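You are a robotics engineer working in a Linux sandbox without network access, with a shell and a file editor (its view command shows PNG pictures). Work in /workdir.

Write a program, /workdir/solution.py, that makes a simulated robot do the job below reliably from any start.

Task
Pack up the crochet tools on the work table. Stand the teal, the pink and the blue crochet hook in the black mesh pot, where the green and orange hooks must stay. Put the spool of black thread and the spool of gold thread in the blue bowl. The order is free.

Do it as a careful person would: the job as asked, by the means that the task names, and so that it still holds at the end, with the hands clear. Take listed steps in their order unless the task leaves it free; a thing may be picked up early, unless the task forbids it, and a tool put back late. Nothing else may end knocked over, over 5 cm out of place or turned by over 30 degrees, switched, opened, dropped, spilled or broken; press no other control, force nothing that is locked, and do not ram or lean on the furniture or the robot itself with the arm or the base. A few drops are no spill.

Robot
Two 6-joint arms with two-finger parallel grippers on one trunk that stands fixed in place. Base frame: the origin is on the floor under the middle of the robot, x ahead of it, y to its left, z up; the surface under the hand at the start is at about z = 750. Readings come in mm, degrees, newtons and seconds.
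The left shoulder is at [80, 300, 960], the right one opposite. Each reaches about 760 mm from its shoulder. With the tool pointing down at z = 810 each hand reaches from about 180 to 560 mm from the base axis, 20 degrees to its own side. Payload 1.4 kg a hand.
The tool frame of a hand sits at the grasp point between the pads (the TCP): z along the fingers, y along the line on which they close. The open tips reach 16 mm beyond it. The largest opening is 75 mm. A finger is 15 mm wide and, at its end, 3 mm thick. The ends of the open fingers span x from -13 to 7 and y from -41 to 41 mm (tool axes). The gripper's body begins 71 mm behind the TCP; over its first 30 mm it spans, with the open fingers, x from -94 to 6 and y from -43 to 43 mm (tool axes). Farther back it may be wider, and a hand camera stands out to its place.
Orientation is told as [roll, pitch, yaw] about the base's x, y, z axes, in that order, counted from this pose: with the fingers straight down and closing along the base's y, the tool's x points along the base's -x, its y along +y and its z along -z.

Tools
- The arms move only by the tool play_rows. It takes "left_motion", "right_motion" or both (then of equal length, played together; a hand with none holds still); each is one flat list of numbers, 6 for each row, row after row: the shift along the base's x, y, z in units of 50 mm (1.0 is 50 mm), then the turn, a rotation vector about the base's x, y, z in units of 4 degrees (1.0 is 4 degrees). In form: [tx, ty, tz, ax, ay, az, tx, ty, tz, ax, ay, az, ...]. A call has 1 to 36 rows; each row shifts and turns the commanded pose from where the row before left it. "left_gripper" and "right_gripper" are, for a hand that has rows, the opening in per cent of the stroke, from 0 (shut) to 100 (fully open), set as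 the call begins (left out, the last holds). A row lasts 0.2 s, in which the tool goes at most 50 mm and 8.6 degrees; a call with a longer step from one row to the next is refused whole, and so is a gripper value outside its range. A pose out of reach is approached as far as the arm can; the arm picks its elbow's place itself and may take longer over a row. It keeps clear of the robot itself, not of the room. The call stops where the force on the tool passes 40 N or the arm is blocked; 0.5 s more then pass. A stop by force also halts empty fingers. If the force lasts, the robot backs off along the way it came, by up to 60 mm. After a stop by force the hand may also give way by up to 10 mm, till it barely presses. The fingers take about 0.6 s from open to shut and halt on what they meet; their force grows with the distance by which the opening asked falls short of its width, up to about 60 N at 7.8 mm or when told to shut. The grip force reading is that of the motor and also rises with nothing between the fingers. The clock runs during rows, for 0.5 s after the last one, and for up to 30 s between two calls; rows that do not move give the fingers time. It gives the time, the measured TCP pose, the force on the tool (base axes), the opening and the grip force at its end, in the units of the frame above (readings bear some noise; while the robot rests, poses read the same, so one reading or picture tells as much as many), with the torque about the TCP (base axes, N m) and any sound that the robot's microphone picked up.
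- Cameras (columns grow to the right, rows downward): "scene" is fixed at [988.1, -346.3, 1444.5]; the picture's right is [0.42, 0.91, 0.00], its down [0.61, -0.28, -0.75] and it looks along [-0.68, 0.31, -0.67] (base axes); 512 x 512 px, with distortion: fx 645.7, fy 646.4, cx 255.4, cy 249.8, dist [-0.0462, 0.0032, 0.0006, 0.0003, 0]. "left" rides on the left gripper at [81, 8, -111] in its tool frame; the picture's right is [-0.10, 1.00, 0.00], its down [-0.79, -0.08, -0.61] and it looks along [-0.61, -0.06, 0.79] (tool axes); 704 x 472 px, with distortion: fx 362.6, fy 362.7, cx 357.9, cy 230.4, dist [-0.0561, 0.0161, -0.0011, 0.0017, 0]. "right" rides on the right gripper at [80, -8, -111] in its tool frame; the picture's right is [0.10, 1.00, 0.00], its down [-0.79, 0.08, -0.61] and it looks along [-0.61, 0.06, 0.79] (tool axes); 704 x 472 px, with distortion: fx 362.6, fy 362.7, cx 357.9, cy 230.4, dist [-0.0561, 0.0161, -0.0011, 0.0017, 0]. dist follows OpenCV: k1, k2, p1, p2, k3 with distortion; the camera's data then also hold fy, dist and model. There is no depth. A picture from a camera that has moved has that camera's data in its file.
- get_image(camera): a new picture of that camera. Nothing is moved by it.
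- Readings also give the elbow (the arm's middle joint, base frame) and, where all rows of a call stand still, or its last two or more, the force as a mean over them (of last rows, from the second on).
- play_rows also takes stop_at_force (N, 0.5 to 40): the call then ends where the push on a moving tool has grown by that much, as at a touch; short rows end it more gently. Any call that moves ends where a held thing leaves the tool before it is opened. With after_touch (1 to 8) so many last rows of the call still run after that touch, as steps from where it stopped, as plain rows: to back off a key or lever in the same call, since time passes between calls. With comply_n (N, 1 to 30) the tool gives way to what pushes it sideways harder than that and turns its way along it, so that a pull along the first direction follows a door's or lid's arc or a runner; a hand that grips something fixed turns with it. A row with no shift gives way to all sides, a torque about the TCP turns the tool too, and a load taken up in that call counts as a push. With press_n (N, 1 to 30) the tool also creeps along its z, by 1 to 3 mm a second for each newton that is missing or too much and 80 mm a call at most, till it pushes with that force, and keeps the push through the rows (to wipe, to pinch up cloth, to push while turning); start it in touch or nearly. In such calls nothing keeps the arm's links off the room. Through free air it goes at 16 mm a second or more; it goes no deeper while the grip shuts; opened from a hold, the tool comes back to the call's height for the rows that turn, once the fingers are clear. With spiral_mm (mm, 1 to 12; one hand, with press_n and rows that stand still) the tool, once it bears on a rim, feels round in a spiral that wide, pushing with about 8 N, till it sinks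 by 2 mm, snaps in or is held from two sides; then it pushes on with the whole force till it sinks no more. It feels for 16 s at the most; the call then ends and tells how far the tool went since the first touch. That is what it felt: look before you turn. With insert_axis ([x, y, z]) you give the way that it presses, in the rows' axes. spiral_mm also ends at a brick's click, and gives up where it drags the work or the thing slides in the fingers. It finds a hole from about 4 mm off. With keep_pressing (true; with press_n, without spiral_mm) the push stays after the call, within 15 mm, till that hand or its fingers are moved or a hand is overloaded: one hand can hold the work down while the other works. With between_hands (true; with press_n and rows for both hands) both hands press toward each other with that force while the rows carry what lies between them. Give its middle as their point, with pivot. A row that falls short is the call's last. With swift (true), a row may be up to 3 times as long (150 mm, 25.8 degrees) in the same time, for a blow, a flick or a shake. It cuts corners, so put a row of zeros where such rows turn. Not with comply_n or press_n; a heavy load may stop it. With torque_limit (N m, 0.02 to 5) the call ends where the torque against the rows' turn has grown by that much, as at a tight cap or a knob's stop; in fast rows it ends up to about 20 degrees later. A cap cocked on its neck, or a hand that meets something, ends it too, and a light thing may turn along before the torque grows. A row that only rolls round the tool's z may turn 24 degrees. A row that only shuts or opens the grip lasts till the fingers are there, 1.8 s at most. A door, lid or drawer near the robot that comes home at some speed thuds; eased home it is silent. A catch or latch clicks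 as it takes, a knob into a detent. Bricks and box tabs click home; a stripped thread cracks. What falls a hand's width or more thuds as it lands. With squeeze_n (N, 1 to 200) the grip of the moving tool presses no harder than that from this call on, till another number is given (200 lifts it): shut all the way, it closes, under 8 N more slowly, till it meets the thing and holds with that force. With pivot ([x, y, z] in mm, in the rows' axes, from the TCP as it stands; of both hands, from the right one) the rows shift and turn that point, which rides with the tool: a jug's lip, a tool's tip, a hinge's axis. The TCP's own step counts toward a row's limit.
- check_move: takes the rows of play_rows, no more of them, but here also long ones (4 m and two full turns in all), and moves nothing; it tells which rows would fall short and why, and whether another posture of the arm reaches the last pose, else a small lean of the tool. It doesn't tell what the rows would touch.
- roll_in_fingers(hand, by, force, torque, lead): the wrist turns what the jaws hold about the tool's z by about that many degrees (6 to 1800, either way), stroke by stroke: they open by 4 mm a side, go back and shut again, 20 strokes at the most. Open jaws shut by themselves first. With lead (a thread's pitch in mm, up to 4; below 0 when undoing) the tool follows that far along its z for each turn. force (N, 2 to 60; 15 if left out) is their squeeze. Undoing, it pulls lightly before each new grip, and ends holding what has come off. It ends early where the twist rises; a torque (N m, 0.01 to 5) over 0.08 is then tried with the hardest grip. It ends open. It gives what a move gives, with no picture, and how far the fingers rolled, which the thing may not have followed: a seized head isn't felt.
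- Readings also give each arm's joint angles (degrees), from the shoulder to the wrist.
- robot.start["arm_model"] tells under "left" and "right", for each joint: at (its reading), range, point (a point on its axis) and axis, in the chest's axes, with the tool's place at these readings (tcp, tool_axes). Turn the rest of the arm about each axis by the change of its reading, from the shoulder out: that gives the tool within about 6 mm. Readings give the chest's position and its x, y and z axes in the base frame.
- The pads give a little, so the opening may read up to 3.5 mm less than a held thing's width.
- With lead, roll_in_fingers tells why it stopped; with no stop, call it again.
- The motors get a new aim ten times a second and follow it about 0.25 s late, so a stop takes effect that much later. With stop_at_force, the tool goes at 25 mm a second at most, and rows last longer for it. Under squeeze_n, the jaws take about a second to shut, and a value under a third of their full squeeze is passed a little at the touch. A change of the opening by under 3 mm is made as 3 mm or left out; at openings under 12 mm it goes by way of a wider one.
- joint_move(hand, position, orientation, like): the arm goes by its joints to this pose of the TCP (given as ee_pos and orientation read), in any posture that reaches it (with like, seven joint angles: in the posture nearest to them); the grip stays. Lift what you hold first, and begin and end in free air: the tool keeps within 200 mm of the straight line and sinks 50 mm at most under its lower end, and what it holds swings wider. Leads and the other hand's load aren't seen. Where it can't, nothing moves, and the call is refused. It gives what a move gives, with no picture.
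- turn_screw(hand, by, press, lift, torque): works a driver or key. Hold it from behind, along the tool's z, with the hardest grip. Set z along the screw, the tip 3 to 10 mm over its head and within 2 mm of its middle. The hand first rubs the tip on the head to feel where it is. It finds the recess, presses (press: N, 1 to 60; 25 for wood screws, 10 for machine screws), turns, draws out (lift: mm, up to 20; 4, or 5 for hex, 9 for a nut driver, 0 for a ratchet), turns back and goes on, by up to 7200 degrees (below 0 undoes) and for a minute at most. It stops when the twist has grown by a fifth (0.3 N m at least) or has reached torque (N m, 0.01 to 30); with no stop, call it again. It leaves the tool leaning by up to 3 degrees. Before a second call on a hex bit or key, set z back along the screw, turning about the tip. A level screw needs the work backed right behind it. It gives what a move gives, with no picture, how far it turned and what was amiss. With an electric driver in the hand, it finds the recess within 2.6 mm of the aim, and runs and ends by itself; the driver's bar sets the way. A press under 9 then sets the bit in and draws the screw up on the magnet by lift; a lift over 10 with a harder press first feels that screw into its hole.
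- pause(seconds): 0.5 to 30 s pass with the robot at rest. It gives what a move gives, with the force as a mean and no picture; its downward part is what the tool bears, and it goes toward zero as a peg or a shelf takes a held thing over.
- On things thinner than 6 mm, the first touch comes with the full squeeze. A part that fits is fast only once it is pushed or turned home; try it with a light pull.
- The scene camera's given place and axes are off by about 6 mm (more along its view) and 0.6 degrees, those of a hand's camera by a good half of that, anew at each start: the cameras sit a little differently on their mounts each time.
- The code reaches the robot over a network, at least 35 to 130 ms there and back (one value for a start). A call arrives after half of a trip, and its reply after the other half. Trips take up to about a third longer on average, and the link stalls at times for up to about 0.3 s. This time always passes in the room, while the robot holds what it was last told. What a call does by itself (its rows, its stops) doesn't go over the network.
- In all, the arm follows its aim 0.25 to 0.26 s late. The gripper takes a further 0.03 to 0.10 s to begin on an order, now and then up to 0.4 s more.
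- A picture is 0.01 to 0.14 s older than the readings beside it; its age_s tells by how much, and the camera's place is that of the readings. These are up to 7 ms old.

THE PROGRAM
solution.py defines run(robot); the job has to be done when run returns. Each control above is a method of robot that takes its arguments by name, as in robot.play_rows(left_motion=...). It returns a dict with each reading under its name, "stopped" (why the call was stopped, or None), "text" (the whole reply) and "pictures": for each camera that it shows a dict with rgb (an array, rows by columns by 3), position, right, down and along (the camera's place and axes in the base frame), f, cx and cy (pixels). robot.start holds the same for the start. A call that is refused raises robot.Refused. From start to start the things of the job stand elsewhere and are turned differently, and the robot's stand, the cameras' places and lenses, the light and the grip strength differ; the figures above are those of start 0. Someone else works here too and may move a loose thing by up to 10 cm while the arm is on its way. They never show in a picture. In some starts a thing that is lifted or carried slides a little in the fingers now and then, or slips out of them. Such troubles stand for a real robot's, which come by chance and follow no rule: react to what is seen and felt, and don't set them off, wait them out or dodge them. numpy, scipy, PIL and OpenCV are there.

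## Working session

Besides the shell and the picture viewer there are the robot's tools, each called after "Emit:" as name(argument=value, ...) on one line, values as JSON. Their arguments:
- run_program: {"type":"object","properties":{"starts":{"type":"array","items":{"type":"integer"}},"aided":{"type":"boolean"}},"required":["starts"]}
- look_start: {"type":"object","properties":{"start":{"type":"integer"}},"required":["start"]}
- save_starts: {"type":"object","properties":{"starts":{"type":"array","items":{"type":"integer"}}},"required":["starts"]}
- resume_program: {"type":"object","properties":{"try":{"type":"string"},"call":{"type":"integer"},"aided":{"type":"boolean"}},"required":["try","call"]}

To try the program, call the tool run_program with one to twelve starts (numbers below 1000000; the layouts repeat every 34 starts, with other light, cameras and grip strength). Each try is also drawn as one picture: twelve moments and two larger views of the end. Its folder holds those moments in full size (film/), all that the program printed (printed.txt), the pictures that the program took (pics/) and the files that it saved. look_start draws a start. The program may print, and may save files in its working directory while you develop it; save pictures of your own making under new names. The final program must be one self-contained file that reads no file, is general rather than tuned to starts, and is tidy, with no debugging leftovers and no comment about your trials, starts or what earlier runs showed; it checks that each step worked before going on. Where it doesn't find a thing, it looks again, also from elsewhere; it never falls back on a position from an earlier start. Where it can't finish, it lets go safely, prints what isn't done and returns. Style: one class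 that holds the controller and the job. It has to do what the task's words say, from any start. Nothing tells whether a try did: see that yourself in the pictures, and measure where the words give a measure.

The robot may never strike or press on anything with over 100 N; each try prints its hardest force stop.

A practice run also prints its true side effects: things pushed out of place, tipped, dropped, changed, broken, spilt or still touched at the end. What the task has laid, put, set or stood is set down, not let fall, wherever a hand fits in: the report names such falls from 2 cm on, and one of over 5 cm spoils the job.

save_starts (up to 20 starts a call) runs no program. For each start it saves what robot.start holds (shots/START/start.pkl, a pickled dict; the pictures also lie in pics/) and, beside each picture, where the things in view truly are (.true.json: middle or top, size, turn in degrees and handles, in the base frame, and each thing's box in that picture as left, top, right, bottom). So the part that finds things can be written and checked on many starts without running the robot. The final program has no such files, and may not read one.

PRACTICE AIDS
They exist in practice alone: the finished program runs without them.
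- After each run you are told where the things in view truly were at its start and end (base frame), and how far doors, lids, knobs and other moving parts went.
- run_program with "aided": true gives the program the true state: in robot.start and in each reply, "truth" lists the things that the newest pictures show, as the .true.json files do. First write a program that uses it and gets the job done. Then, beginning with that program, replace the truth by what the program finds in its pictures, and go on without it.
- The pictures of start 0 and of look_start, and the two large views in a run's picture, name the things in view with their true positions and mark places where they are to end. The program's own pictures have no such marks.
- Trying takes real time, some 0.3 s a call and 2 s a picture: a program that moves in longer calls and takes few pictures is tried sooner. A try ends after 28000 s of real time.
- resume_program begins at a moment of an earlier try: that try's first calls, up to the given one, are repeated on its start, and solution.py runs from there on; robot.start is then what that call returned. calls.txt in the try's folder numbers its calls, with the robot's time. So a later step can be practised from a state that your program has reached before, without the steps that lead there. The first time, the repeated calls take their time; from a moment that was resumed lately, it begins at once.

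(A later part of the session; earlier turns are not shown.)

```bash
cd /workdir && cat src/k_ctl.py src/l_plan.py
```

```text
# ---------------------------------------------------------------- the controller and the job

# Viewpoints of the left hand (TCP, heading, pitch, bank); the right hand takes their mirror images.
SURVEY = [((430, 290, 960), -75, 0, 5), ((560, 215, 975), -85, 12, 28), ((565, 110, 985), -35, 30, 0),
          ((440, 150, 985), -25, 8, 0), ((400, 60, 950), 10, 0, -15), ((490, 110, 965), 70, 5, -15)]
SURVEY_SHIFTS = [(0, 0, 0), (-25, 20, 10), (-10, -25, -15)]
PARK = ((330, 340, 985), 0, 5, 0)

SPOOLS, LOOSE_HOOKS, POT_HOOKS = ("black", "gold"), ("teal", "pink", "blue"), ("green", "orange")

# Styles of grip on a hook (side and lean, see hook_grips) with their penalties, and the stubs left beyond the fingers.
HOOK_STYLES = {(1, -20): 1.0, (1, 0): 0.0, (1, 12): 0.0, (1, 24): 0.5, (-1, 0): 0.0, (-1, 15): 0.3, (-1, 23): 0.6, (-1, 30): 1.0, (-1, 38): 2.5}
END_STUBS, MIDDLE_STUBS = (15, 20, 11), (70, 50, 30, 15)
SQUEEZE = 25
MOST_TRIES, MOST_SURVEYS = 7, 18


class Setback(Exception):
    """A step did not work out; the job looks again and goes on from what it then sees."""


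def kind(name):
    return "hook" if is_hook(name) else "spool"


def cheapest(plans, complaint):
    if not any(plans):
        raise Setback(complaint)
    return min(filter(None, plans), key=lambda plan: plan.cost)


class Packer:
    def __init__(self, robot):
        self.robot = robot
        self.reading = robot.start
        self.calibration = {hand: ARM_MEAN.copy() for hand in SIDE}
        self.seat = {hand: nominal_seat(hand)[0] for hand in SIDE}
        self.command = {hand: self.read_pose(hand) for hand in SIDE}
        self.goal = {hand: self.joints(hand) for hand in SIDE}
        self.lead = {hand: np.zeros(6) for hand in SIDE}
        self.drift = {hand: np.zeros(6) for hand in SIDE}
        self.opening = {hand: STROKE for hand in SIDE}
        self.scene_pose = None
        self.heights = self.table = self.field = self.bowl = self.pot = None
        self.own_view = {}
        self.things = {}
        self.tries = dict.fromkeys(SPOOLS + LOOSE_HOOKS, 0)
        self.load = None

    # ------------------------------------------------------------ readings

    def read_pose(self, hand):
        axes = Rotation.from_euler("xyz", self.reading[hand + "_orientation"], degrees=True).as_matrix()
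        return np.array(self.reading[hand + "_ee_pos"], float), axes @ FINGERS_DOWN

    def joints(self, hand):
        q = inverse(hand, *self.read_pose(hand))
        coarse = np.delete(self.reading[hand + "_joint angles"], 2)
        return q if np.abs(q - coarse).max() < 0.3 else coarse

    def pose(self, hand):
        """Where the tool truly is."""
        return true_pose(hand, self.joints(hand), self.calibration[hand])

    def width(self, hand):
        return self.reading[hand + "_gripper_width"]

    def solve(self, hand, p, axes):
        return motor_angles(hand, p, axes, self.calibration[hand])

    def skeleton(self, hand, q):
        points, _, tool = chain(hand, q + joint_error(hand, q, self.calibration[hand]))
        return points + self.calibration[hand][6:9], tool

    # ------------------------------------------------------------ motion

    def play(self, hand, path, **options):
        """Command motor poses one row after another."""
        for first in range(0, len(path), 36):
            rows = []
            for p, axes in path[first:first + 36]:
                last_p, last_axes = self.command[hand]
                rows += [*((p - last_p) / 50), *(to_rotvec(axes @ last_axes.T) / 4)]
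                self.command[hand] = p, axes
            try:
                self.reading = self.robot.play_rows(**{hand + "_motion": [float(v) for v in rows]}, **options)
                trouble = self.reading["stopped"] or "out of reach" in self.reading["text"] and "out of reach"
            except self.robot.Refused as refusal:
                trouble = refusal
            if trouble:
                self.command[hand], self.goal[hand], self.lead[hand] = self.read_pose(hand), self.joints(hand), np.zeros(6)
                raise Setback(f"the {hand} arm's move was cut short ({trouble})")

    def resynchronise(self, hand):
        """Rows are relative, so after a stop the commanded pose is set outright once, in free air."""
        p, axes = forward(hand, self.goal[hand])
        angles = Rotation.from_matrix(axes @ FINGERS_DOWN).as_euler("xyz", degrees=True)
        try:
            self.reading = self.robot.joint_move(hand=hand, position=p.tolist(), orientation=angles.tolist(),
                                                 like=list(self.reading[hand + "_joint angles"]))
        except self.robot.Refused:
            return
        self.command[hand] = p, axes

    def follow(self, hand, angles, speed=35.0, rest=1):
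        """Run through closely spaced joint angles at up to speed mm a row, easing in and out.

        Against friction, each motor is told a little more than its angle in the direction in which it
        drifts, and the lead that settle() has found on top of that.
        """
        self.goal[hand], told = angles[-1], [inverse(hand, *self.command[hand])]
        for before, after in zip(angles, angles[1:]):
            self.drift[hand] = np.clip(self.drift[hand] + 2 * (after - before), -FRICTION, FRICTION)
            told.append(after + self.drift[hand] + self.lead[hand])
        angles = np.clip(told, JOINT_LOW, JOINT_HIGH)
        p, axes = forward(hand, angles)
        steps = np.maximum(np.linalg.norm(np.diff(p, axis=0), axis=1) / speed,
                           np.linalg.norm(to_rotvec(axes[1:] @ axes[:-1].transpose(0, 2, 1)), axis=1) / 7.5)
        clock = np.concatenate([[0], np.cumsum(steps + 1e-6)])
        count = int(np.ceil(clock[-1])) + 2
        pace = np.minimum(np.minimum(np.arange(1, count + 1), np.arange(count, 0, -1)), 3.0)
        times = np.cumsum(pace) / pace.sum() * clock[-1]
        path = list(zip(*forward(hand, np.column_stack([np.interp(times, clock, q) for q in angles.T]))))
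        self.play(hand, path + path[-1:] * rest)

    def goal_pose(self, hand):
        return true_pose(hand, self.goal[hand], self.calibration[hand])

    def glide(self, hand, p, axes, speed=12.0):
        """Move the tool in a straight line."""
        start, start_axes = self.goal_pose(hand)
        t = np.linspace(0, 1, 25)[:, None]
        angles = self.solve(hand, start + t * (p - start), from_rotvec(t * to_rotvec(axes @ start_axes.T)) @ start_axes)
        self.follow(hand, np.clip(angles, JOINT_LOW, JOINT_HIGH), speed)

    def settle(self, hand, tolerance=2.0, tries=3):
        """Lead the joints on till the tool rests at its goal."""
        for _ in range(tries):
            if np.linalg.norm(self.pose(hand)[0] - self.goal_pose(hand)[0]) < tolerance:
                break
            self.lead[hand] = np.clip(self.lead[hand] + 0.85 * (self.goal[hand] - self.joints(hand)), -3, 3)
            self.follow(hand, np.array([self.goal[hand]] * 2), rest=0)

    def travel(self, hand, goal, **options):
        """Move by the joints along the arch that keeps clearest of everything."""
        start = self.goal[hand]
        if np.abs(goal - start).max() < 0.5:
            return
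        t = np.linspace(0, 1, 45)[:, None]
        swing, lift, bend, delay = combinations((0, -20, 20), (0, 5, 10, 18, 30), (0, 20, -20), (0, 0.17))
        detours = np.column_stack([swing, -lift - bend / 2, bend, -bend / 2, 0 * lift, 0 * lift])
        paths = (start + ramp(t, delay[:, None, None], 1 - delay[:, None, None]) * (goal - start)
                 + ramp(np.minimum(t, 1 - t), 0, 0.25) * detours[:, None])
        paths = np.clip(paths, JOINT_LOW, JOINT_HIGH)
        efforts = np.abs(detours).sum(1) / 100 + delay / 10
        best = None
        for i in np.argsort(efforts):
            if best and best.cost < efforts[i]:
                break
            room = self.clearance(hand, paths[i], self.width(hand), self.load)
            wanted = np.minimum(np.minimum(room[0] + 120 * t[:, 0], room[-1] + 120 * (1 - t[:, 0])), 35)
            cost = efforts[i] + np.maximum(wanted - room, 0).max() / 8
            if not best or cost < best.cost:
                best = Record(cost=cost, path=paths[i], safe=room.min() > min(room[0] - 3, room[-1] - 3, 6))
        if not best.safe:
            raise Setback(f"no clear way for the {hand} arm")
        self.lead[hand] = np.zeros(6)
        self.follow(hand, best.path, **options)

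    def visit(self, hand, place):
        """Go to a viewpoint, given for the left hand."""
        (x, y, z), heading, pitch, bank = place
        axes = attitude(heading * SIDE[hand], pitch, bank * SIDE[hand])
        self.travel(hand, self.solve(hand, np.array([x, y * SIDE[hand], z], float), axes), rest=2)

    def park(self):
        for hand in SIDE:
            self.visit(hand, PARK)

    def holds(self, hand):
        return bool(self.load) and self.load.hand == hand

    def set_opening(self, hand, opening, rows=4, **options):
        if opening != self.opening[hand]:
            self.opening[hand] = opening
            self.play(hand, [self.command[hand]] * rows, **{hand + "_gripper": float(100 * opening / STROKE)}, **options)

    # ------------------------------------------------------------ pictures and calibration

    def photograph(self, name):
        view = make_view(name, self.robot.get_image(camera=name)["pictures"][name])
        view.arms = {hand: (self.joints(hand), self.width(hand)) for hand in SIDE}
        if name in SIDE:
            view.q = self.joints(name)
            view.place, view.axes = camera_pose(name, view.q, self.seat[name], self.calibration[name])
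        elif self.scene_pose:
            view.place, view.axes = self.scene_pose
        self.prepare(view, 4 if self.scene_pose else 14)
        return view

    def prepare(self, view, margin):
        view.hidden = robot_mask(view, {hand: (*self.skeleton(hand, q), w) for hand, (q, w) in view.arms.items()}, margin)
        develop(view)

    def survey(self, shift):
        """Pictures of the whole table from the scene camera and from all viewpoints of both hands."""
        self.park()
        views = [self.photograph("scene")]
        for hand in SIDE:
            if not self.holds(hand):
                self.set_opening(hand, STROKE)
            for p, *angles in SURVEY:
                self.visit(hand, (np.add(p, shift), *angles))
                views.append(self.photograph(hand))
            self.visit(hand, PARK)
        return views

    def calibrate(self, views):
        scene, waiting = views[0], views[1:]
        stated = scene.place, scene.axes
        for hand in SIDE:
            self.seat[hand] = seat_from_fingers(hand, [view for view in waiting if view.name == hand])
        placed, textures = [scene], [cloth_texture(scene)]
        for _ in range(3):
            for view in list(waiting):
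                if register(view, blend_textures(textures), (40, 12, 5), (15, 5)):
                    waiting = [other for other in waiting if other is not view]
                    placed.append(view)
                    textures.append(cloth_texture(view))
        for _ in range(2):
            self.calibration = adjust(placed, self.seat, self.calibration, stated)
            for view in waiting:
                view.place, view.axes = camera_pose(view.name, view.q, self.seat[view.name], self.calibration[view.name])
            for view in views:
                self.prepare(view, 4)
        self.scene_pose = scene.place, scene.axes
        for hand in SIDE:
            view = next(view for view in views if view.name == hand)
            own = Record(name=hand, rgb=view.rgb, lens=view.lens, dist=view.dist, place=self.seat[hand], axes=nominal_seat(hand)[1])
            own.hidden = robot_mask(own, {hand: (np.zeros((5, 3)), np.eye(3), STROKE)}, 10)
            own.hidden[:14], own.place = 1, np.zeros(3)
            self.own_view[hand] = own

    # ------------------------------------------------------------ planning

    def distance(self, points, skip=()):
        """Distance from points to everything that stands on the table, but for the named things."""
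        parts = [np.full(points.shape[:-1], 200.0)]
        if self.field is not None:
            parts.append(on_grid(self.field, points))
        if self.bowl is not None and "bowl" not in skip:
            parts.append(wall_distance(points, self.bowl, BOWL_WALL) - 2.5)
        if self.pot is not None and "pot" not in skip:
            parts.append(wall_distance(points, self.pot, POT_WALL) - 1.5)
        parts += [thing_distance(points, name, ends) for name, ends in self.things.items() if name not in skip]
        return np.min(parts, 0)

    def arm_balls(self, hand):
        return robot_balls(hand, *self.skeleton(hand, self.joints(hand)), self.width(hand))

    def clearance(self, hand, q, opening, load=None, skip=()):
        """The least gap between an arm, with the load that it holds, and the room or the other arm."""
        joints, tool = self.skeleton(hand, q)
        balls, radii = robot_balls(hand, joints, tool, opening)
        allowance = np.where(radii < 8, 12.0, 0)
        if load and load.hand == hand:
            held, held_radii = thing_balls(load.name, carry(joints[..., 4, :], tool, load.ends))
            balls, radii = np.concatenate([balls, held], -2), np.append(radii, held_radii)
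            allowance = np.append(allowance, np.full(len(held_radii), 12.0))
        room = (np.minimum(self.distance(balls, skip), balls[..., 2] - TABLE + allowance) - radii).min(-1)
        others, other_radii = self.arm_balls(OTHER[hand])
        coarse = (radii > 11) | (np.arange(len(radii)) % 6 == 0)
        for centre, radius in zip(others[other_radii > 6][::-1][:40], other_radii[other_radii > 6][::-1]):
            room = np.minimum(room, (np.linalg.norm(balls[..., coarse, :] - centre, axis=-1) - radii[coarse]).min(-1) - radius - 25)
        return room

    def rate(self, hand, p, axes, penalty, stages, skip=(), keep=1):
        """Costs of tool poses: their penalty plus their closeness to obstacles and to joint limits.

        Each stage is an offset from the pose and an opening with which the hand has to be clear there.
        Poses that cannot be among the keep cheapest are left at infinity, like those that are not possible.
        """
        stages = [(np.broadcast_to(offset, p.shape), np.broadcast_to(opening, len(p))) for offset, opening in stages]
        costs = np.full(len(p), np.inf)
        rows = np.flatnonzero((joint_margin(inverse(hand, p - self.calibration[hand][6:9], axes)) > -7) & (penalty < 40))
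        angles = np.array([self.solve(hand, p[rows] + offset[rows], axes[rows]) for offset, _ in stages])
        margin = joint_margin(angles).min(0)
        bound = penalty[rows] + 5 * np.exp(-np.maximum(margin, 0) / 6)
        order = [i for i in np.argsort(bound) if margin[i] > 1.5][:6000]
        for first in range(0, len(order), 250):
            batch = order[first:first + 250]
            if (costs < bound[batch[0]]).sum() >= keep:
                break
            room = np.min([self.clearance(hand, q[batch], opening[rows[batch]], skip=skip)
                           for q, (_, opening) in zip(angles, stages)], 0)
            costs[rows[batch]] = np.where(room > -2, bound[batch] + 12 * np.exp(-np.maximum(room, -2) / 5), np.inf)
        return costs

    def choose(self, hand, p, axes, penalty, stages, skip=(), **details):
        """The cheapest of the poses, with its row of each of the details; None if none is possible."""
        costs = self.rate(hand, p, axes, penalty, stages, skip)
        if not np.isfinite(costs).any():
            return None
        i = costs.argmin()
        return Record(hand=hand, p=p[i], axes=axes[i], cost=costs[i], **{key: values[i] for key, values in details.items()})

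    def plan_view(self, hand, points, penalty):
        """A viewpoint that shows the points past both arms; penalty rates the lines of sight."""
        heading, pitch, bank, distance, aim = combinations(
            range(-120, 121, 15), range(-10, 61, 10), (-30, -15, 0, 15, 30), (200, 260, 330, 400), (0.3, 0.55))
        axes = attitude(heading, pitch, bank)
        sight = unit(axes[:, :, 2] - aim[:, None] * axes[:, :, 0])
        cameras = points.mean(0) - sight * distance[:, None]
        p = cameras - axes @ self.seat[hand]
        keep = (joint_margin(inverse(hand, p, axes)) > 0) & (p[:, 2] > TABLE + 90)
        p, axes, sight, cameras, distance = p[keep], axes[keep], sight[keep], cameras[keep], distance[keep]
        own = self.own_view[hand]
        shown = seen_at(own, project(own, (points - cameras[:, None]) @ axes))
        lines = points - cameras[:, None]
        for centre, radius in zip(*self.arm_balls(OTHER[hand])):
            if radius > 6:
                t = np.clip(((centre - cameras)[:, None] * lines).sum(-1) / (lines ** 2).sum(-1), 0, 1)
                shown &= np.linalg.norm(cameras[:, None] + t[..., None] * lines - centre, axis=-1) > radius + 6
        penalty = penalty(sight) + distance / 150 + 12 * (1 - shown.mean(1)) + 4 * ramp(p[:, 2], TABLE + 170, TABLE + 90)
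        return self.choose(hand, p, axes, penalty, [(0, STROKE), (-20 * UP, STROKE)])

    def plan_spool_pick(self, hand, name):
        ends = self.things[name]
        axis, middle = unit(ends[1] - ends[0]), ends.mean(0)
        bearing = np.degrees(np.arctan2(*(middle - foot(hand))[1::-1]))
        upright = abs(axis[2]) > 0.7
        pinches = [(-9, -8), (-12, 0), (-10, 6), (-5, 5), (-5, 9), (-5, 12), (0, 9), (-1, 12)] if upright else [(-2, 8), (0, 11)]
        heading, pitch, roll, pinch, opening = combinations(
            bearing + np.array([0, 4, -4, 8, -8, 13, -13, 20, -20, 30, -30, 45, -45, 60, -60, 75, -75, 90, -90]),
            (0, 15, 30, 40, 47, 53, 57, 61, 64, 67, 70, 73), (0, 8, -8, 16, -16, 24, -24, 32, -32), pinches, (46, 34))
        axes = attitude(heading, pitch, 0 * pitch, roll)
        point = ends[ends[:, 2].argmax()] if upright else middle
        p = point - np.einsum("nij,nj->ni", axes, np.insert(pinch, 1, 0, axis=1))
        grip = (ends - p[:, None]) @ axes
        skew = np.degrees(np.arcsin(np.abs(axes[:, :, 1] @ axis)))
        penalty = 12 * np.exp(-pad_overlap(grip) / 4.5) + skew / 4 + np.abs(pitch - 35) / 40 + np.abs(heading - bearing) / 90 + (46 - opening) / 20
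        return self.choose(hand, p, axes, penalty, [(0, opening), (0, 22), (30 * UP, opening), (65 * UP, 22)], [name],
                           opening=opening, grip=grip, on_table=np.zeros(len(p), bool))

    def plan_spool_drop(self, hand, name, grip, held_axes):
        """Where to set a spool down in the bowl, if it can be done as it was picked up, upright or lying."""
        spots = np.vstack([np.zeros((1, 3)), ring(9, 6), ring(14, 12), ring(19, 12), ring(25, 12)])
        bearing = np.degrees(np.arctan2(*(self.bowl - foot(hand))[1::-1]))
        spot, heading, pitch = combinations(spots, bearing + np.arange(-90, 91, 15), range(0, 76, 3))
        axes = attitude(heading, pitch)
        axis = unit(grip[1] - grip[0])
        rims = (grip[:, None] + ring(SPOOL_RADIUS, 8) @ frame(axis, [0, 1, 0])[:, [1, 2, 0]].T).reshape(-1, 3)
        p = self.bowl + spot - axes @ grip.mean(0)
        points = carry(p, axes, rims)
        floor = TABLE + 2.5 + np.interp(from_axis(points, self.bowl), *BOWL_WALL.T)
        p = p + UP * ((floor - points[..., 2]).max(1) + 1)[:, None]
        ends = carry(p, axes, grip)
        tilt = np.abs(np.degrees(np.arccos(np.clip(np.abs(axes[:, 2] @ axis), 0, 1)) - np.arccos(min(abs(held_axes[2] @ axis), 1))))
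        balls, radii = thing_balls(name, ends)
        gap = np.min([(self.distance(balls + UP * lift, [name, "bowl"]) - radii).min(1) for lift in (0, 30)], 0)
        waiting = sum(not self.is_packed(other) for other in SPOOLS if other != name)
        penalty = (tilt / 3 + np.abs(from_axis(spot, 0) - 13 * waiting) / 6 + 12 * np.exp(-np.maximum(gap, -20) / 3)
                   + np.abs(heading - bearing) / 90)
        return self.choose(hand, p, axes, penalty, [(0, 22), (0, 36), (35 * UP, 36), (70 * UP, 22)], [name],
                           ends=ends, on_table=np.zeros(len(p), bool))

    def plan_hook_pick(self, hand, name, styles, stubs, askew=False):
        """A grip on a hook; styles maps a side and lean of the fingers (see hook_grips) to its penalty."""
        ends, radius = self.things[name], HOOK_RADIUS[name]
        flat = ends[:, 2].max() < TABLE + 8
        jaws = [(28, 0), (19, 0), (13, 0)] + [(opening, s * (opening / 2 - radius - gap)) for opening, gap in ((19, 4), (13, 2)) for s in (1, -1)]
        end, stub, style, jaw, depth, spin, skew = combinations(
            (0, 1), stubs, [(*style, cost) for style, cost in styles.items()], jaws if flat else jaws[:2], (0,) if flat else (1, 6),
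            ((0, 8, -8, 16, -16) if askew else (0,)) if flat else range(-45, 46, 15), (0, 15, -15, 30, -30) if askew else (0,))
        grip, down = hook_grips(name, stub, style[:, 0], style[:, 1], depth)
        along = unit(ends[1] - ends[0]) * (1 - 2 * end[:, None])
        pinch = ends[end.astype(int)] + stub[:, None] * along
        axes = turn(2, skew) @ frame(along, -UP) @ turn(0, spin) @ np.swapaxes(frame(grip[:, 1] - grip[:, 0], down), 1, 2)
        p = pinch - np.einsum("nij,nj->ni", axes, grip[:, 0] + stub[:, None] * unit(grip[:, 1] - grip[:, 0])) + jaw[:, 1:] * axes[:, :, 1]
        tips = carry(p, axes, np.insert(PAD[:3], 1, 0, axis=1))[..., 2].min(1)
        p = p + UP * np.maximum(TABLE - tips, 0)[:, None]
        penalty = (style[:, 2] + np.abs(stub - stubs[0]) / (0.8 * stubs[0]) + (28 - jaw[:, 0]) / 8 + np.abs(jaw[:, 1]) / 2
                   + np.abs(spin) / (3 if flat else 15) + np.abs(skew) / 4 + (depth == 1))
        opening = jaw[:, 0]
        return self.choose(hand, p, axes, penalty, [(0, opening), (0, opening / 2 + radius), (0, 2 * radius), (30 * UP, opening), (70 * UP, STROKE)],
                           [name], opening=opening, grip=grip, down=down, style=style, on_table=tips < TABLE + 1)

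    def plan_insertion(self, name, grip):
        """The freest way for the right hand to stand a hook on the floor of the pot."""
        disc = np.vstack([np.zeros((1, 3)), ring(10, 6), ring(18, 12), ring(25, 16), ring(30, 20)]) + self.pot
        tip, mouth = combinations(disc + UP * (POT_FLOOR + 3 - POT_RIM), disc)
        up = unit(mouth - tip)
        line = tip[:, None] + np.arange(0, 160, 5.0)[:, None] * up[:, None]
        wall = np.where(line[..., 2] < POT_RIM + 8, POT_RADIUS - 3 - from_axis(line, self.pot), 50)
        gap = np.minimum(self.distance(line, [name, "pot"]), wall + 1).min(1) - HOOK_RADIUS[name]
        lean = np.degrees(np.arccos(up[:, 2]))
        line_cost = 12 * np.exp(-np.maximum(gap, -20) / 4) + np.abs(lean - 15) / 15
        index, spin = combinations(np.argsort(line_cost)[:300], range(0, 360, 15))
        index = index.astype(int)
        axes = frame(-up[index], [1.0, 0, 0]) @ turn(0, spin) @ frame(grip[1] - grip[0], [0, 1.0, 0]).T
        p, up = tip[index] - axes @ grip[1], up[index]
        retreat = 45 * unit(0.5 * UP - axes[:, :, 2])
        toward_hand = -(unit(axes[:, :2, 2]) * up[:, :2]).sum(1)
        stages = [(0, 24), (retreat / 2, 24), (retreat, 24)] + [(up * rise, 5) for rise in (25, 55, 135)]
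        return self.choose("right", p, axes, line_cost[index] + 8 * np.maximum(toward_hand + 0.1, 0), stages, [name],
                           up=up, retreat=retreat, gap=gap[index])

    def insertion_styles(self, name):
        """The styles of grip from which the right hand can stand a hook in the pot, with their costs."""
        plans = {style: self.plan_insertion(name, hook_grips(name, np.array(float(END_STUBS[0])), *np.array(style, float), 0)[0])
                 for style in HOOK_STYLES}
        return {style: HOOK_STYLES[style] + plan.cost for style, plan in plans.items() if plan}

    def free_spots(self, name, styles):
        """Places on the bare table for a hook, with the cost of the right hand's grip on it there."""
        x, y, angle = combinations(np.arange(330, 640, 15), np.arange(-330, 200, 15), range(0, 180, 15))
        along = turn(2, angle)[:, :, 0]
        ends = np.column_stack([x, y, 0 * x + TABLE + HOOK_RADIUS[name]])[:, None] + np.array([[-0.5], [0.5]]) * HOOK_LENGTH * along[:, None]
        points = thing_balls(name, ends)[0][:, [0, 2, 4, 6, 8, 10, 12, 14, 16, 19]]
        room = np.minimum(self.distance(points, [name]), on_grid(GROUND_STEP * ndimage.distance_transform_edt(self.table), points) - 10).min(1)
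        ends, crowding = ends[room > 12], 20 * np.exp(-room[room > 12] / 10)
        ends, crowding = np.vstack([ends, ends[:, ::-1]]), np.tile(crowding, 2)
        costs = np.full(len(ends), np.inf)
        for style, cost in styles.items():
            grip, down = hook_grips(name, np.array(float(END_STUBS[0])), *np.array(style, float), 0)
            axes = frame(ends[:, 1] - ends[:, 0], -UP) @ frame(grip[1] - grip[0], down).T
            costs = np.minimum(costs, self.rate("right", ends[:, 0] - axes @ grip[0], axes, crowding + cost,
                                                [(0, 28), (70 * UP, STROKE)], [name], keep=700))
        return ends[np.isfinite(costs)], costs[np.isfinite(costs)]

    def plan_lay(self, hand, name, grip, down, spots):
        """Where a hand can lay its hook down on one of the free spots."""
        if not len(spots[0]):
            return None
        ends, costs = np.vstack([spots[0], spots[0][:, ::-1]]), np.tile(spots[1], 2)
        axes = frame(ends[:, 1] - ends[:, 0], -UP) @ frame(grip[1] - grip[0], down).T
        p = ends[:, 0] - axes @ grip[0]
        p = p + UP * np.maximum(TABLE - carry(p, axes, np.insert(PAD[:3], 1, 0, axis=1))[..., 2].min(1), 0)[:, None]
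        return self.choose(hand, p, axes, costs, [(0, 20), (70 * UP, 20)], [name],
                           ends=ends, opening=np.full(len(p), 20), on_table=np.ones(len(p), bool))

    def plan_relay(self, name, spots):
        """A grip with which a hand can move a hook to one of the free spots."""
        plans = []
        for hand in SIDE:
            for style, penalty in HOOK_STYLES.items():
                plan = self.plan_hook_pick(hand, name, {style: penalty}, MIDDLE_STUBS, askew=True)
                lay = plan and self.plan_lay(hand, name, plan.grip, plan.down, spots)
                if lay:
                    plan.cost += lay.cost
                    plans.append(plan)
        return min(plans, key=lambda plan: plan.cost, default=None)
```

```bash
cd /workdir && cat src/m_job.py
```

```text
    # ------------------------------------------------------------ what stands where

    def is_packed(self, name):
        ends = self.things.get(name)
        if ends is None:
            return False
        if not is_hook(name):
            return from_axis(ends.mean(0), self.bowl) < BOWL_RADIUS - 12 and ends[:, 2].mean() < BOWL_RIM + 5
        low, high = ends[np.argsort(ends[:, 2])]
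        if high[2] < POT_RIM or low[2] > TABLE + 35:
            return False
        return from_axis(np.array([low, meet_plane(low, high - low, self.pot)]), self.pot).max() < POT_RADIUS + 6

    def over_table(self, points):
        within = (np.abs(points - GROUND.mean((0, 1)))[..., :2] < [320, 495]).all(-1)
        return within & (points[..., 2] > TABLE - 2) & (points[..., 2] < TABLE + 160)

    def around_pot(self, points):
        return (from_axis(points, self.pot) < POT_RADIUS + 25) & self.over_table(points)

    def hook_on_table(self, views, name):
        hook = find_hook(views, name, self.over_table, (UP * (TABLE + HOOK_RADIUS[name]), UP))
        return hook if hook and hook.share > 0.2 and hook.score > 0.45 * hook.share else None

    def spool_in_bowl(self, views, name):
        cells = GROUND[from_axis(GROUND, self.bowl) < BOWL_RADIUS - 12]
        cells = cells + UP * (2.5 + np.interp(from_axis(cells, self.bowl), *BOWL_WALL.T))[:, None]
        standing = find_spool(views, name, cells[from_axis(cells, self.bowl) < 28], False)
        return best_of([standing, find_spool(views, name, cells, True)], 0.2)

    def identify(self, views, name):
        """A thing's ends wherever the views show it best; None if they do not show it."""
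        if is_hook(name):
            found = best_of([find_hook(views, name, self.around_pot)], 0.1 if name in POT_HOOKS else 0.3)
            if name in LOOSE_HOOKS:
                found = best_of([found, self.hook_on_table(views, name)], 0.3)
                if not found or found.score < 0.55:
                    found = best_of([found, find_hook(views, name, self.over_table)], 0.25)
        else:
            cells = GROUND[from_axis(GROUND, self.bowl) > BOWL_RADIUS]
            found = best_of([find_spool(views, name, cells, False), self.spool_in_bowl(views, name)], 0.2)
            if not found or found.score < 0.3:
                found = best_of([found, find_spool(views, name, cells[::2], True)], 0.2)
        return found and found.ends

    def take_stock(self, views):
        """Find the vessels and all things in a survey, and map the rest of the clutter."""
        bowl, pot = find_bowl(views), find_pot(views)
        if bowl.score < 0.25 or pot.score < 0.15:
            raise Setback("the bowl or the pot is not in sight")
        self.bowl, self.pot = bowl.centre, pot.centre
        loose = [name for name in SPOOLS + LOOSE_HOOKS + POT_HOOKS if not self.load or name != self.load.name]
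        found = {name: self.identify(views, name) for name in loose}
        self.things = {name: ends for name, ends in found.items() if ends is not None}
        shapes = [np.vstack([self.bowl + ring(r, 24) - UP * drop for r, drop in ((58, 0), (54, 25), (36, 46))]),
                  np.vstack([self.pot + ring(43, 24) - UP * drop for drop in (0, 98)])]
        for name, ends in self.things.items():
            radius = HOOK_RADIUS.get(name, SPOOL_RADIUS) + 3
            shapes.append((ends[:, None] + ring(radius, 12) @ frame(ends[1] - ends[0], [0.01, 0, 1])[:, [1, 2, 0]].T).reshape(-1, 3))
        self.heights, self.table = measure_ground(views, shapes)
        self.heights[(from_axis(GROUND, self.bowl) < BOWL_RADIUS - 5) | (from_axis(GROUND, self.pot) < POT_RADIUS)] = 0
        for name, ends in self.things.items():
            self.heights[(thing_distance(GROUND, name, ends) < 6) & (self.heights < 8)] = 0
        self.field = distance_field(self.heights)

    def look_from(self, hand, points, penalty):
        plan = cheapest([self.plan_view(hand, points, penalty)], f"the {hand} camera finds no viewpoint")
        self.travel(hand, self.solve(hand, plan.p, plan.axes), rest=2)
        self.set_opening(hand, STROKE)
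        return self.photograph(hand)

    def check_vessel(self, views, name):
        """See that a vessel stands where it is thought to, and align each view that shows it well with it."""
        find, centre = (find_pot, self.pot) if name == "pot" else (find_bowl, self.bowl)
        shifts = [centre - found.centre if found.score > 0.15 else np.full(3, np.inf) for found in (find([view]) for view in views)]
        agreeing = [(view, shift) for view, shift in zip(views, shifts) if np.linalg.norm(shift) < 9]
        if not agreeing:
            raise Setback(f"the {name} is not where it was")
        for view, shift in agreeing:
            view.place = view.place + shift

    def inspect_bowl(self, hand):
        """Find the spools in the bowl anew."""
        self.visit(OTHER[hand], PARK)
        view = self.look_from(hand, self.bowl + ring(BOWL_RADIUS, 8), lambda sight: 8 * np.abs(sight[:, 2] + 0.85))
        views = [view, self.photograph("scene")]
        self.check_vessel(views, "bowl")
        for name in SPOOLS:
            if self.is_packed(name) or name not in self.things:
                self.note(name, self.spool_in_bowl(views, name))

    def inspect_pot(self):
        """Find the hooks in the pot anew."""
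        points = np.vstack([self.pot + ring(POT_RADIUS, 6), self.pot + 40 * UP, self.pot - 90 * UP])
        views = [self.look_from("right", points, lambda sight: 10 * (1 + sight[:, 2]))]
        first = unit(self.pot - views[0].place)
        views += [self.look_from("left", points, lambda sight: 6 * np.abs(sight @ first - 0.6)), self.photograph("scene")]
        self.check_vessel(views, "pot")
        for name in HOOK_RADIUS:
            if self.is_packed(name) or name not in self.things:
                self.note(name, best_of([find_hook(views, name, self.around_pot)], 0.15))

    def note(self, name, match):
        self.things.pop(name, None)
        if match:
            self.things[name] = match.ends

    # ------------------------------------------------------------ picking up and letting go

    def hover(self, name, plan):
        hand = plan.hand
        self.travel(hand, self.solve(hand, plan.p + UP * (70 if is_hook(name) else 35), plan.axes))
        self.settle(hand, 3.0, 2)

    def look_again(self, view, name):
        """Correct a thing's place from one close view."""
        expected = self.things[name]
        if not is_hook(name):
            match = best_of([aim_at_spool(view, name, expected)], 0.2)
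        elif expected[:, 2].max() > TABLE + 8:
            match = best_of([aim_at_hook(view, name, expected)], 0.15)
        else:
            match = self.hook_on_table([view], name)
        if not match:
            raise Setback(f"the {name} {kind(name)} is not where it was")
        self.things[name] = match.ends
        for other in LOOSE_HOOKS:
            if other != name and other in self.things and self.things[other][:, 2].max() < TABLE + 8:
                hook = self.hook_on_table([view], other)
                if hook and hook.share > 0.4:
                    self.things[other] = hook.ends

    def approach(self, name, plan, replan):
        """Hover over a thing and look at it; the plan as corrected by that, or None if it has to be made anew."""
        hand, expected = plan.hand, self.things[name]
        self.set_opening(hand, STROKE if is_hook(name) else 60)
        self.hover(name, plan)
        self.look_again(self.photograph(hand), name)
        if np.linalg.norm(self.things[name].mean(0) - expected.mean(0)) > 15:
            return None
        better = replan()
        if better and (np.linalg.norm(better.p - plan.p) > 15 or np.linalg.norm(to_rotvec(better.axes @ plan.axes.T)) > 10):
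            self.hover(name, better)
        return better

    def lower(self, plan):
        """Come down on a pose from above; on the table, till the fingertips rest on the cloth."""
        hand, p, axes = plan.hand, plan.p, plan.axes
        self.glide(hand, p + 12 * UP, axes)
        self.settle(hand, 2.0, 2)
        if not plan.on_table:
            self.glide(hand, p, axes, 6.0)
            self.settle(hand, 2.0, 2)
            return
        for depth in (2, 5, 8, 11):
            before = self.pose(hand)[0][2]
            self.glide(hand, p - depth * UP, axes, 6.0)
            height = self.pose(hand)[0][2]
            if height > before - 1.2 and height < p[2] + 1:
                break

    def check_grip(self):
        if self.width(self.load.hand) < self.load.least:
            raise Setback(f"the {self.load.name} {kind(self.load.name)} is not between the fingers")

    def grasp(self, name, plan, spots=None):
        """Take a thing and lift it; with spots, it is only to be laid down again on one of them."""
        hand = plan.hand
        self.set_opening(hand, plan.opening)
        self.lower(plan)
        self.load = Record(hand=hand, name=name, ends=plan.grip, plan=plan, spots=spots, tries=0, least=0.7 if is_hook(name) else 10)
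        del self.things[name]
        self.set_opening(hand, 0, 7, squeeze_n=SQUEEZE)
        self.check_grip()
        self.lead[hand] = np.zeros(6)
        self.glide(hand, plan.p + 70 * UP, plan.axes)
        self.check_grip()

    def release(self, opening, retreat):
        hand, name = self.load.hand, self.load.name
        self.things[name] = carry(*self.pose(hand), self.load.ends)
        self.load = None
        self.set_opening(hand, opening, 5)
        p, axes = self.goal_pose(hand)
        self.glide(hand, p + retreat, axes, 8.0)

    def put_down(self, plan):
        """Set the load down on the table."""
        self.travel(plan.hand, self.solve(plan.hand, plan.p + 70 * UP, plan.axes))
        self.check_grip()
        self.lower(plan)
        self.release(plan.opening, 75 * UP)

    # ------------------------------------------------------------ spools

    def take_spool(self, name):
        plans = [self.plan_spool_pick(hand, name) for hand in SIDE]
        for plan in filter(None, plans):
            drop = self.plan_spool_drop(plan.hand, name, plan.grip, plan.axes)
            plan.cost += drop.cost / 2 if drop else 30
        plan = cheapest(plans, f"no hand can take the {name} spool")
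        better = self.approach(name, plan, lambda: self.plan_spool_pick(plan.hand, name))
        if better:
            self.grasp(name, better)

    def place_spool(self):
        hand, name = self.load.hand, self.load.name
        drop = cheapest([self.plan_spool_drop(hand, name, self.load.ends, self.load.plan.axes)], f"no way into the bowl for the {name} spool")
        self.travel(hand, self.solve(hand, drop.p + 70 * UP, drop.axes))
        self.check_grip()
        self.check_vessel([self.photograph(hand), self.photograph("scene")], "bowl")
        self.lower(drop)
        self.check_grip()
        self.release(36, 70 * UP)
        self.inspect_bowl(hand)
        if not self.is_packed(name):
            raise Setback(f"the {name} spool is not seen in the bowl")

    # ------------------------------------------------------------ hooks

    def take_hook(self, name):
        """Take a hook by its end with the right hand, or else take it so as to lay it where that can be done."""
        styles = self.insertion_styles(name)
        if not styles:
            raise Setback(f"no way into the pot for the {name} hook")
        plan, spots = self.plan_hook_pick("right", name, styles, END_STUBS), None
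        if not plan or plan.cost > min(styles.values()) + 7:
            free = self.free_spots(name, styles)
            relay = self.plan_relay(name, free)
            if relay and (not plan or relay.cost + 3 < plan.cost):
                plan, spots = relay, free
        plan = cheapest([plan], f"no hand can take the {name} hook")
        better = self.approach(name, plan, lambda: self.plan_hook_pick(
            plan.hand, name, {tuple(plan.style[:2]): 0}, MIDDLE_STUBS if spots else END_STUBS, askew=bool(spots)))
        if better:
            self.grasp(name, better, spots)

    def measure_grip(self, view):
        """Find how the hook sits between the fingers; gives how far its tip is from where it was thought to be."""
        name, (p, axes) = self.load.name, self.pose("right")
        self.check_vessel([view], "pot")
        hook = find_hook([view], name, lambda points: np.linalg.norm(points - p, axis=-1) < 160, (p, axes[:, 1]))
        if not hook or hook.share < 0.3 or hook.score < 0.25 * hook.share:
            raise Setback(f"the {name} hook is not seen in the hand")
        grip = (hook.ends - p) @ axes
        before, self.load.ends = self.load.ends, grip[np.argsort(np.linalg.norm(grip, axis=1))]
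        return self.load.ends[1] - before[1]

    def stand_hook(self):
        """Hold the hook over the pot, measure with the left camera how it sits in the fingers, and lower it."""
        name = self.load.name
        for _ in range(4):
            plan = cheapest([self.plan_insertion(name, self.load.ends)], f"no way into the pot for the {name} hook")
            self.travel("right", self.solve("right", plan.p + 135 * plan.up, plan.axes))
            self.settle("right", 2.0)
            self.check_grip()
            p, axes = self.pose("right")
            ends, normal = carry(p, axes, self.load.ends), axes[:, 1]
            points = np.vstack([np.linspace(ends[0] * 0.7 + ends[1] * 0.3, ends[1] - 15 * plan.up, 6), self.pot + ring(POT_RADIUS, 4)])
            error = self.measure_grip(self.look_from(
                "left", points, lambda sight: 8 * (1 - np.abs(sight @ normal)) ** 2 + 6 * np.maximum(sight[:, 2] + 0.45, 0)))
            if np.linalg.norm(error) > 8:
                continue
            p = plan.p - axes @ error
            for rise in (108, 75):
                self.glide("right", p + rise * plan.up, plan.axes)
                self.settle("right", 2.0, 2)
            error = self.measure_grip(self.photograph("left"))
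            if np.linalg.norm(np.cross(axes @ error, plan.up)) < 8:
                break
            self.glide("right", p + 145 * plan.up, plan.axes)
        else:
            raise Setback(f"the {name} hook keeps moving in the fingers")
        self.glide("right", p + 12 * plan.up, plan.axes)
        self.settle("right", 2.0, 2)
        self.glide("right", p, plan.axes, 6.0)
        self.check_grip()
        self.release(24, plan.retreat)
        self.inspect_pot()
        if not self.is_packed(name):
            raise Setback(f"the {name} hook is not seen standing in the pot")

    # ------------------------------------------------------------ the job

    def deliver(self):
        """Bring the load to where it belongs; after several failures, back to the table."""
        load = self.load
        load.tries += 1
        self.check_grip()
        if load.spots:
            self.put_down(self.plan_lay(load.hand, load.name, load.plan.grip, load.plan.down, load.spots) or load.plan)
        elif load.tries > 3:
            self.put_down(load.plan)
        elif is_hook(load.name):
            self.stand_hook()
        else:
            self.place_spool()

    def pending(self):
        return [name for name in self.tries if not self.is_packed(name) and self.tries[name] < MOST_TRIES]

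    def pack(self):
        """Pack all that is in sight, then check the bowl and the pot."""
        while True:
            if self.load:
                self.deliver()
            self.park()
            names = [name for name in self.pending() if name in self.things]
            if not names:
                break
            name = min(names, key=lambda name: self.tries[name] // 2)
            self.tries[name] += 1
            (self.take_hook if is_hook(name) else self.take_spool)(name)
        self.inspect_bowl("right")
        self.inspect_pot()
        for name in self.pending():
            self.tries[name] += 2
        if self.pending():
            raise Setback("not seen in its place: " + ", ".join(f"the {name} {kind(name)}" for name in self.pending()))

    def recover(self):
        """Bring both hands clear, keeping hold of what is still held."""
        if self.load:
            hand = self.load.hand
            self.play(hand, [self.command[hand]] * 5)
            if self.width(hand) < self.load.least:
                opening, self.load = self.load.plan.opening, None
                self.set_opening(hand, opening)
        for hand in SIDE:
            p, axes = self.goal_pose(hand)
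            lowest = carry(p, axes, self.load.ends)[:, 2].min() if self.holds(hand) else p[2]
            if lowest < POT_RIM + 20:
                self.lead[hand] = np.zeros(6)
                self.glide(hand, p + UP * min(POT_RIM + 35 - lowest, 130 if self.holds(hand) else 70), axes)
            self.visit(hand, PARK)
            self.resynchronise(hand)

    def work(self):
        """Survey and pack till all is done; after a setback, start over from what a new survey shows."""
        for attempt in range(MOST_SURVEYS):
            try:
                if attempt:
                    self.recover()
                views = self.survey(SURVEY_SHIFTS[attempt % len(SURVEY_SHIFTS)])
                if not self.own_view:
                    self.calibrate(views)
                self.take_stock(views)
                self.pack()
                break
            except Setback as setback:
                print(f"Looking again, because {setback}.")
        self.finish()

    def finish(self):
        try:
            if self.load:
                self.recover()
            if self.load:
                self.put_down(self.load.plan)
            self.park()
        except Setback as setback:
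            print(f"The hands could not be brought clear: {setback}.")
        left = [f"the {name} {kind(name)}" for name in SPOOLS + LOOSE_HOOKS + POT_HOOKS if not self.is_packed(name)]
        print(f"Not done, or not seen in its place: {', '.join(left)}." if left else "All is packed.")
```

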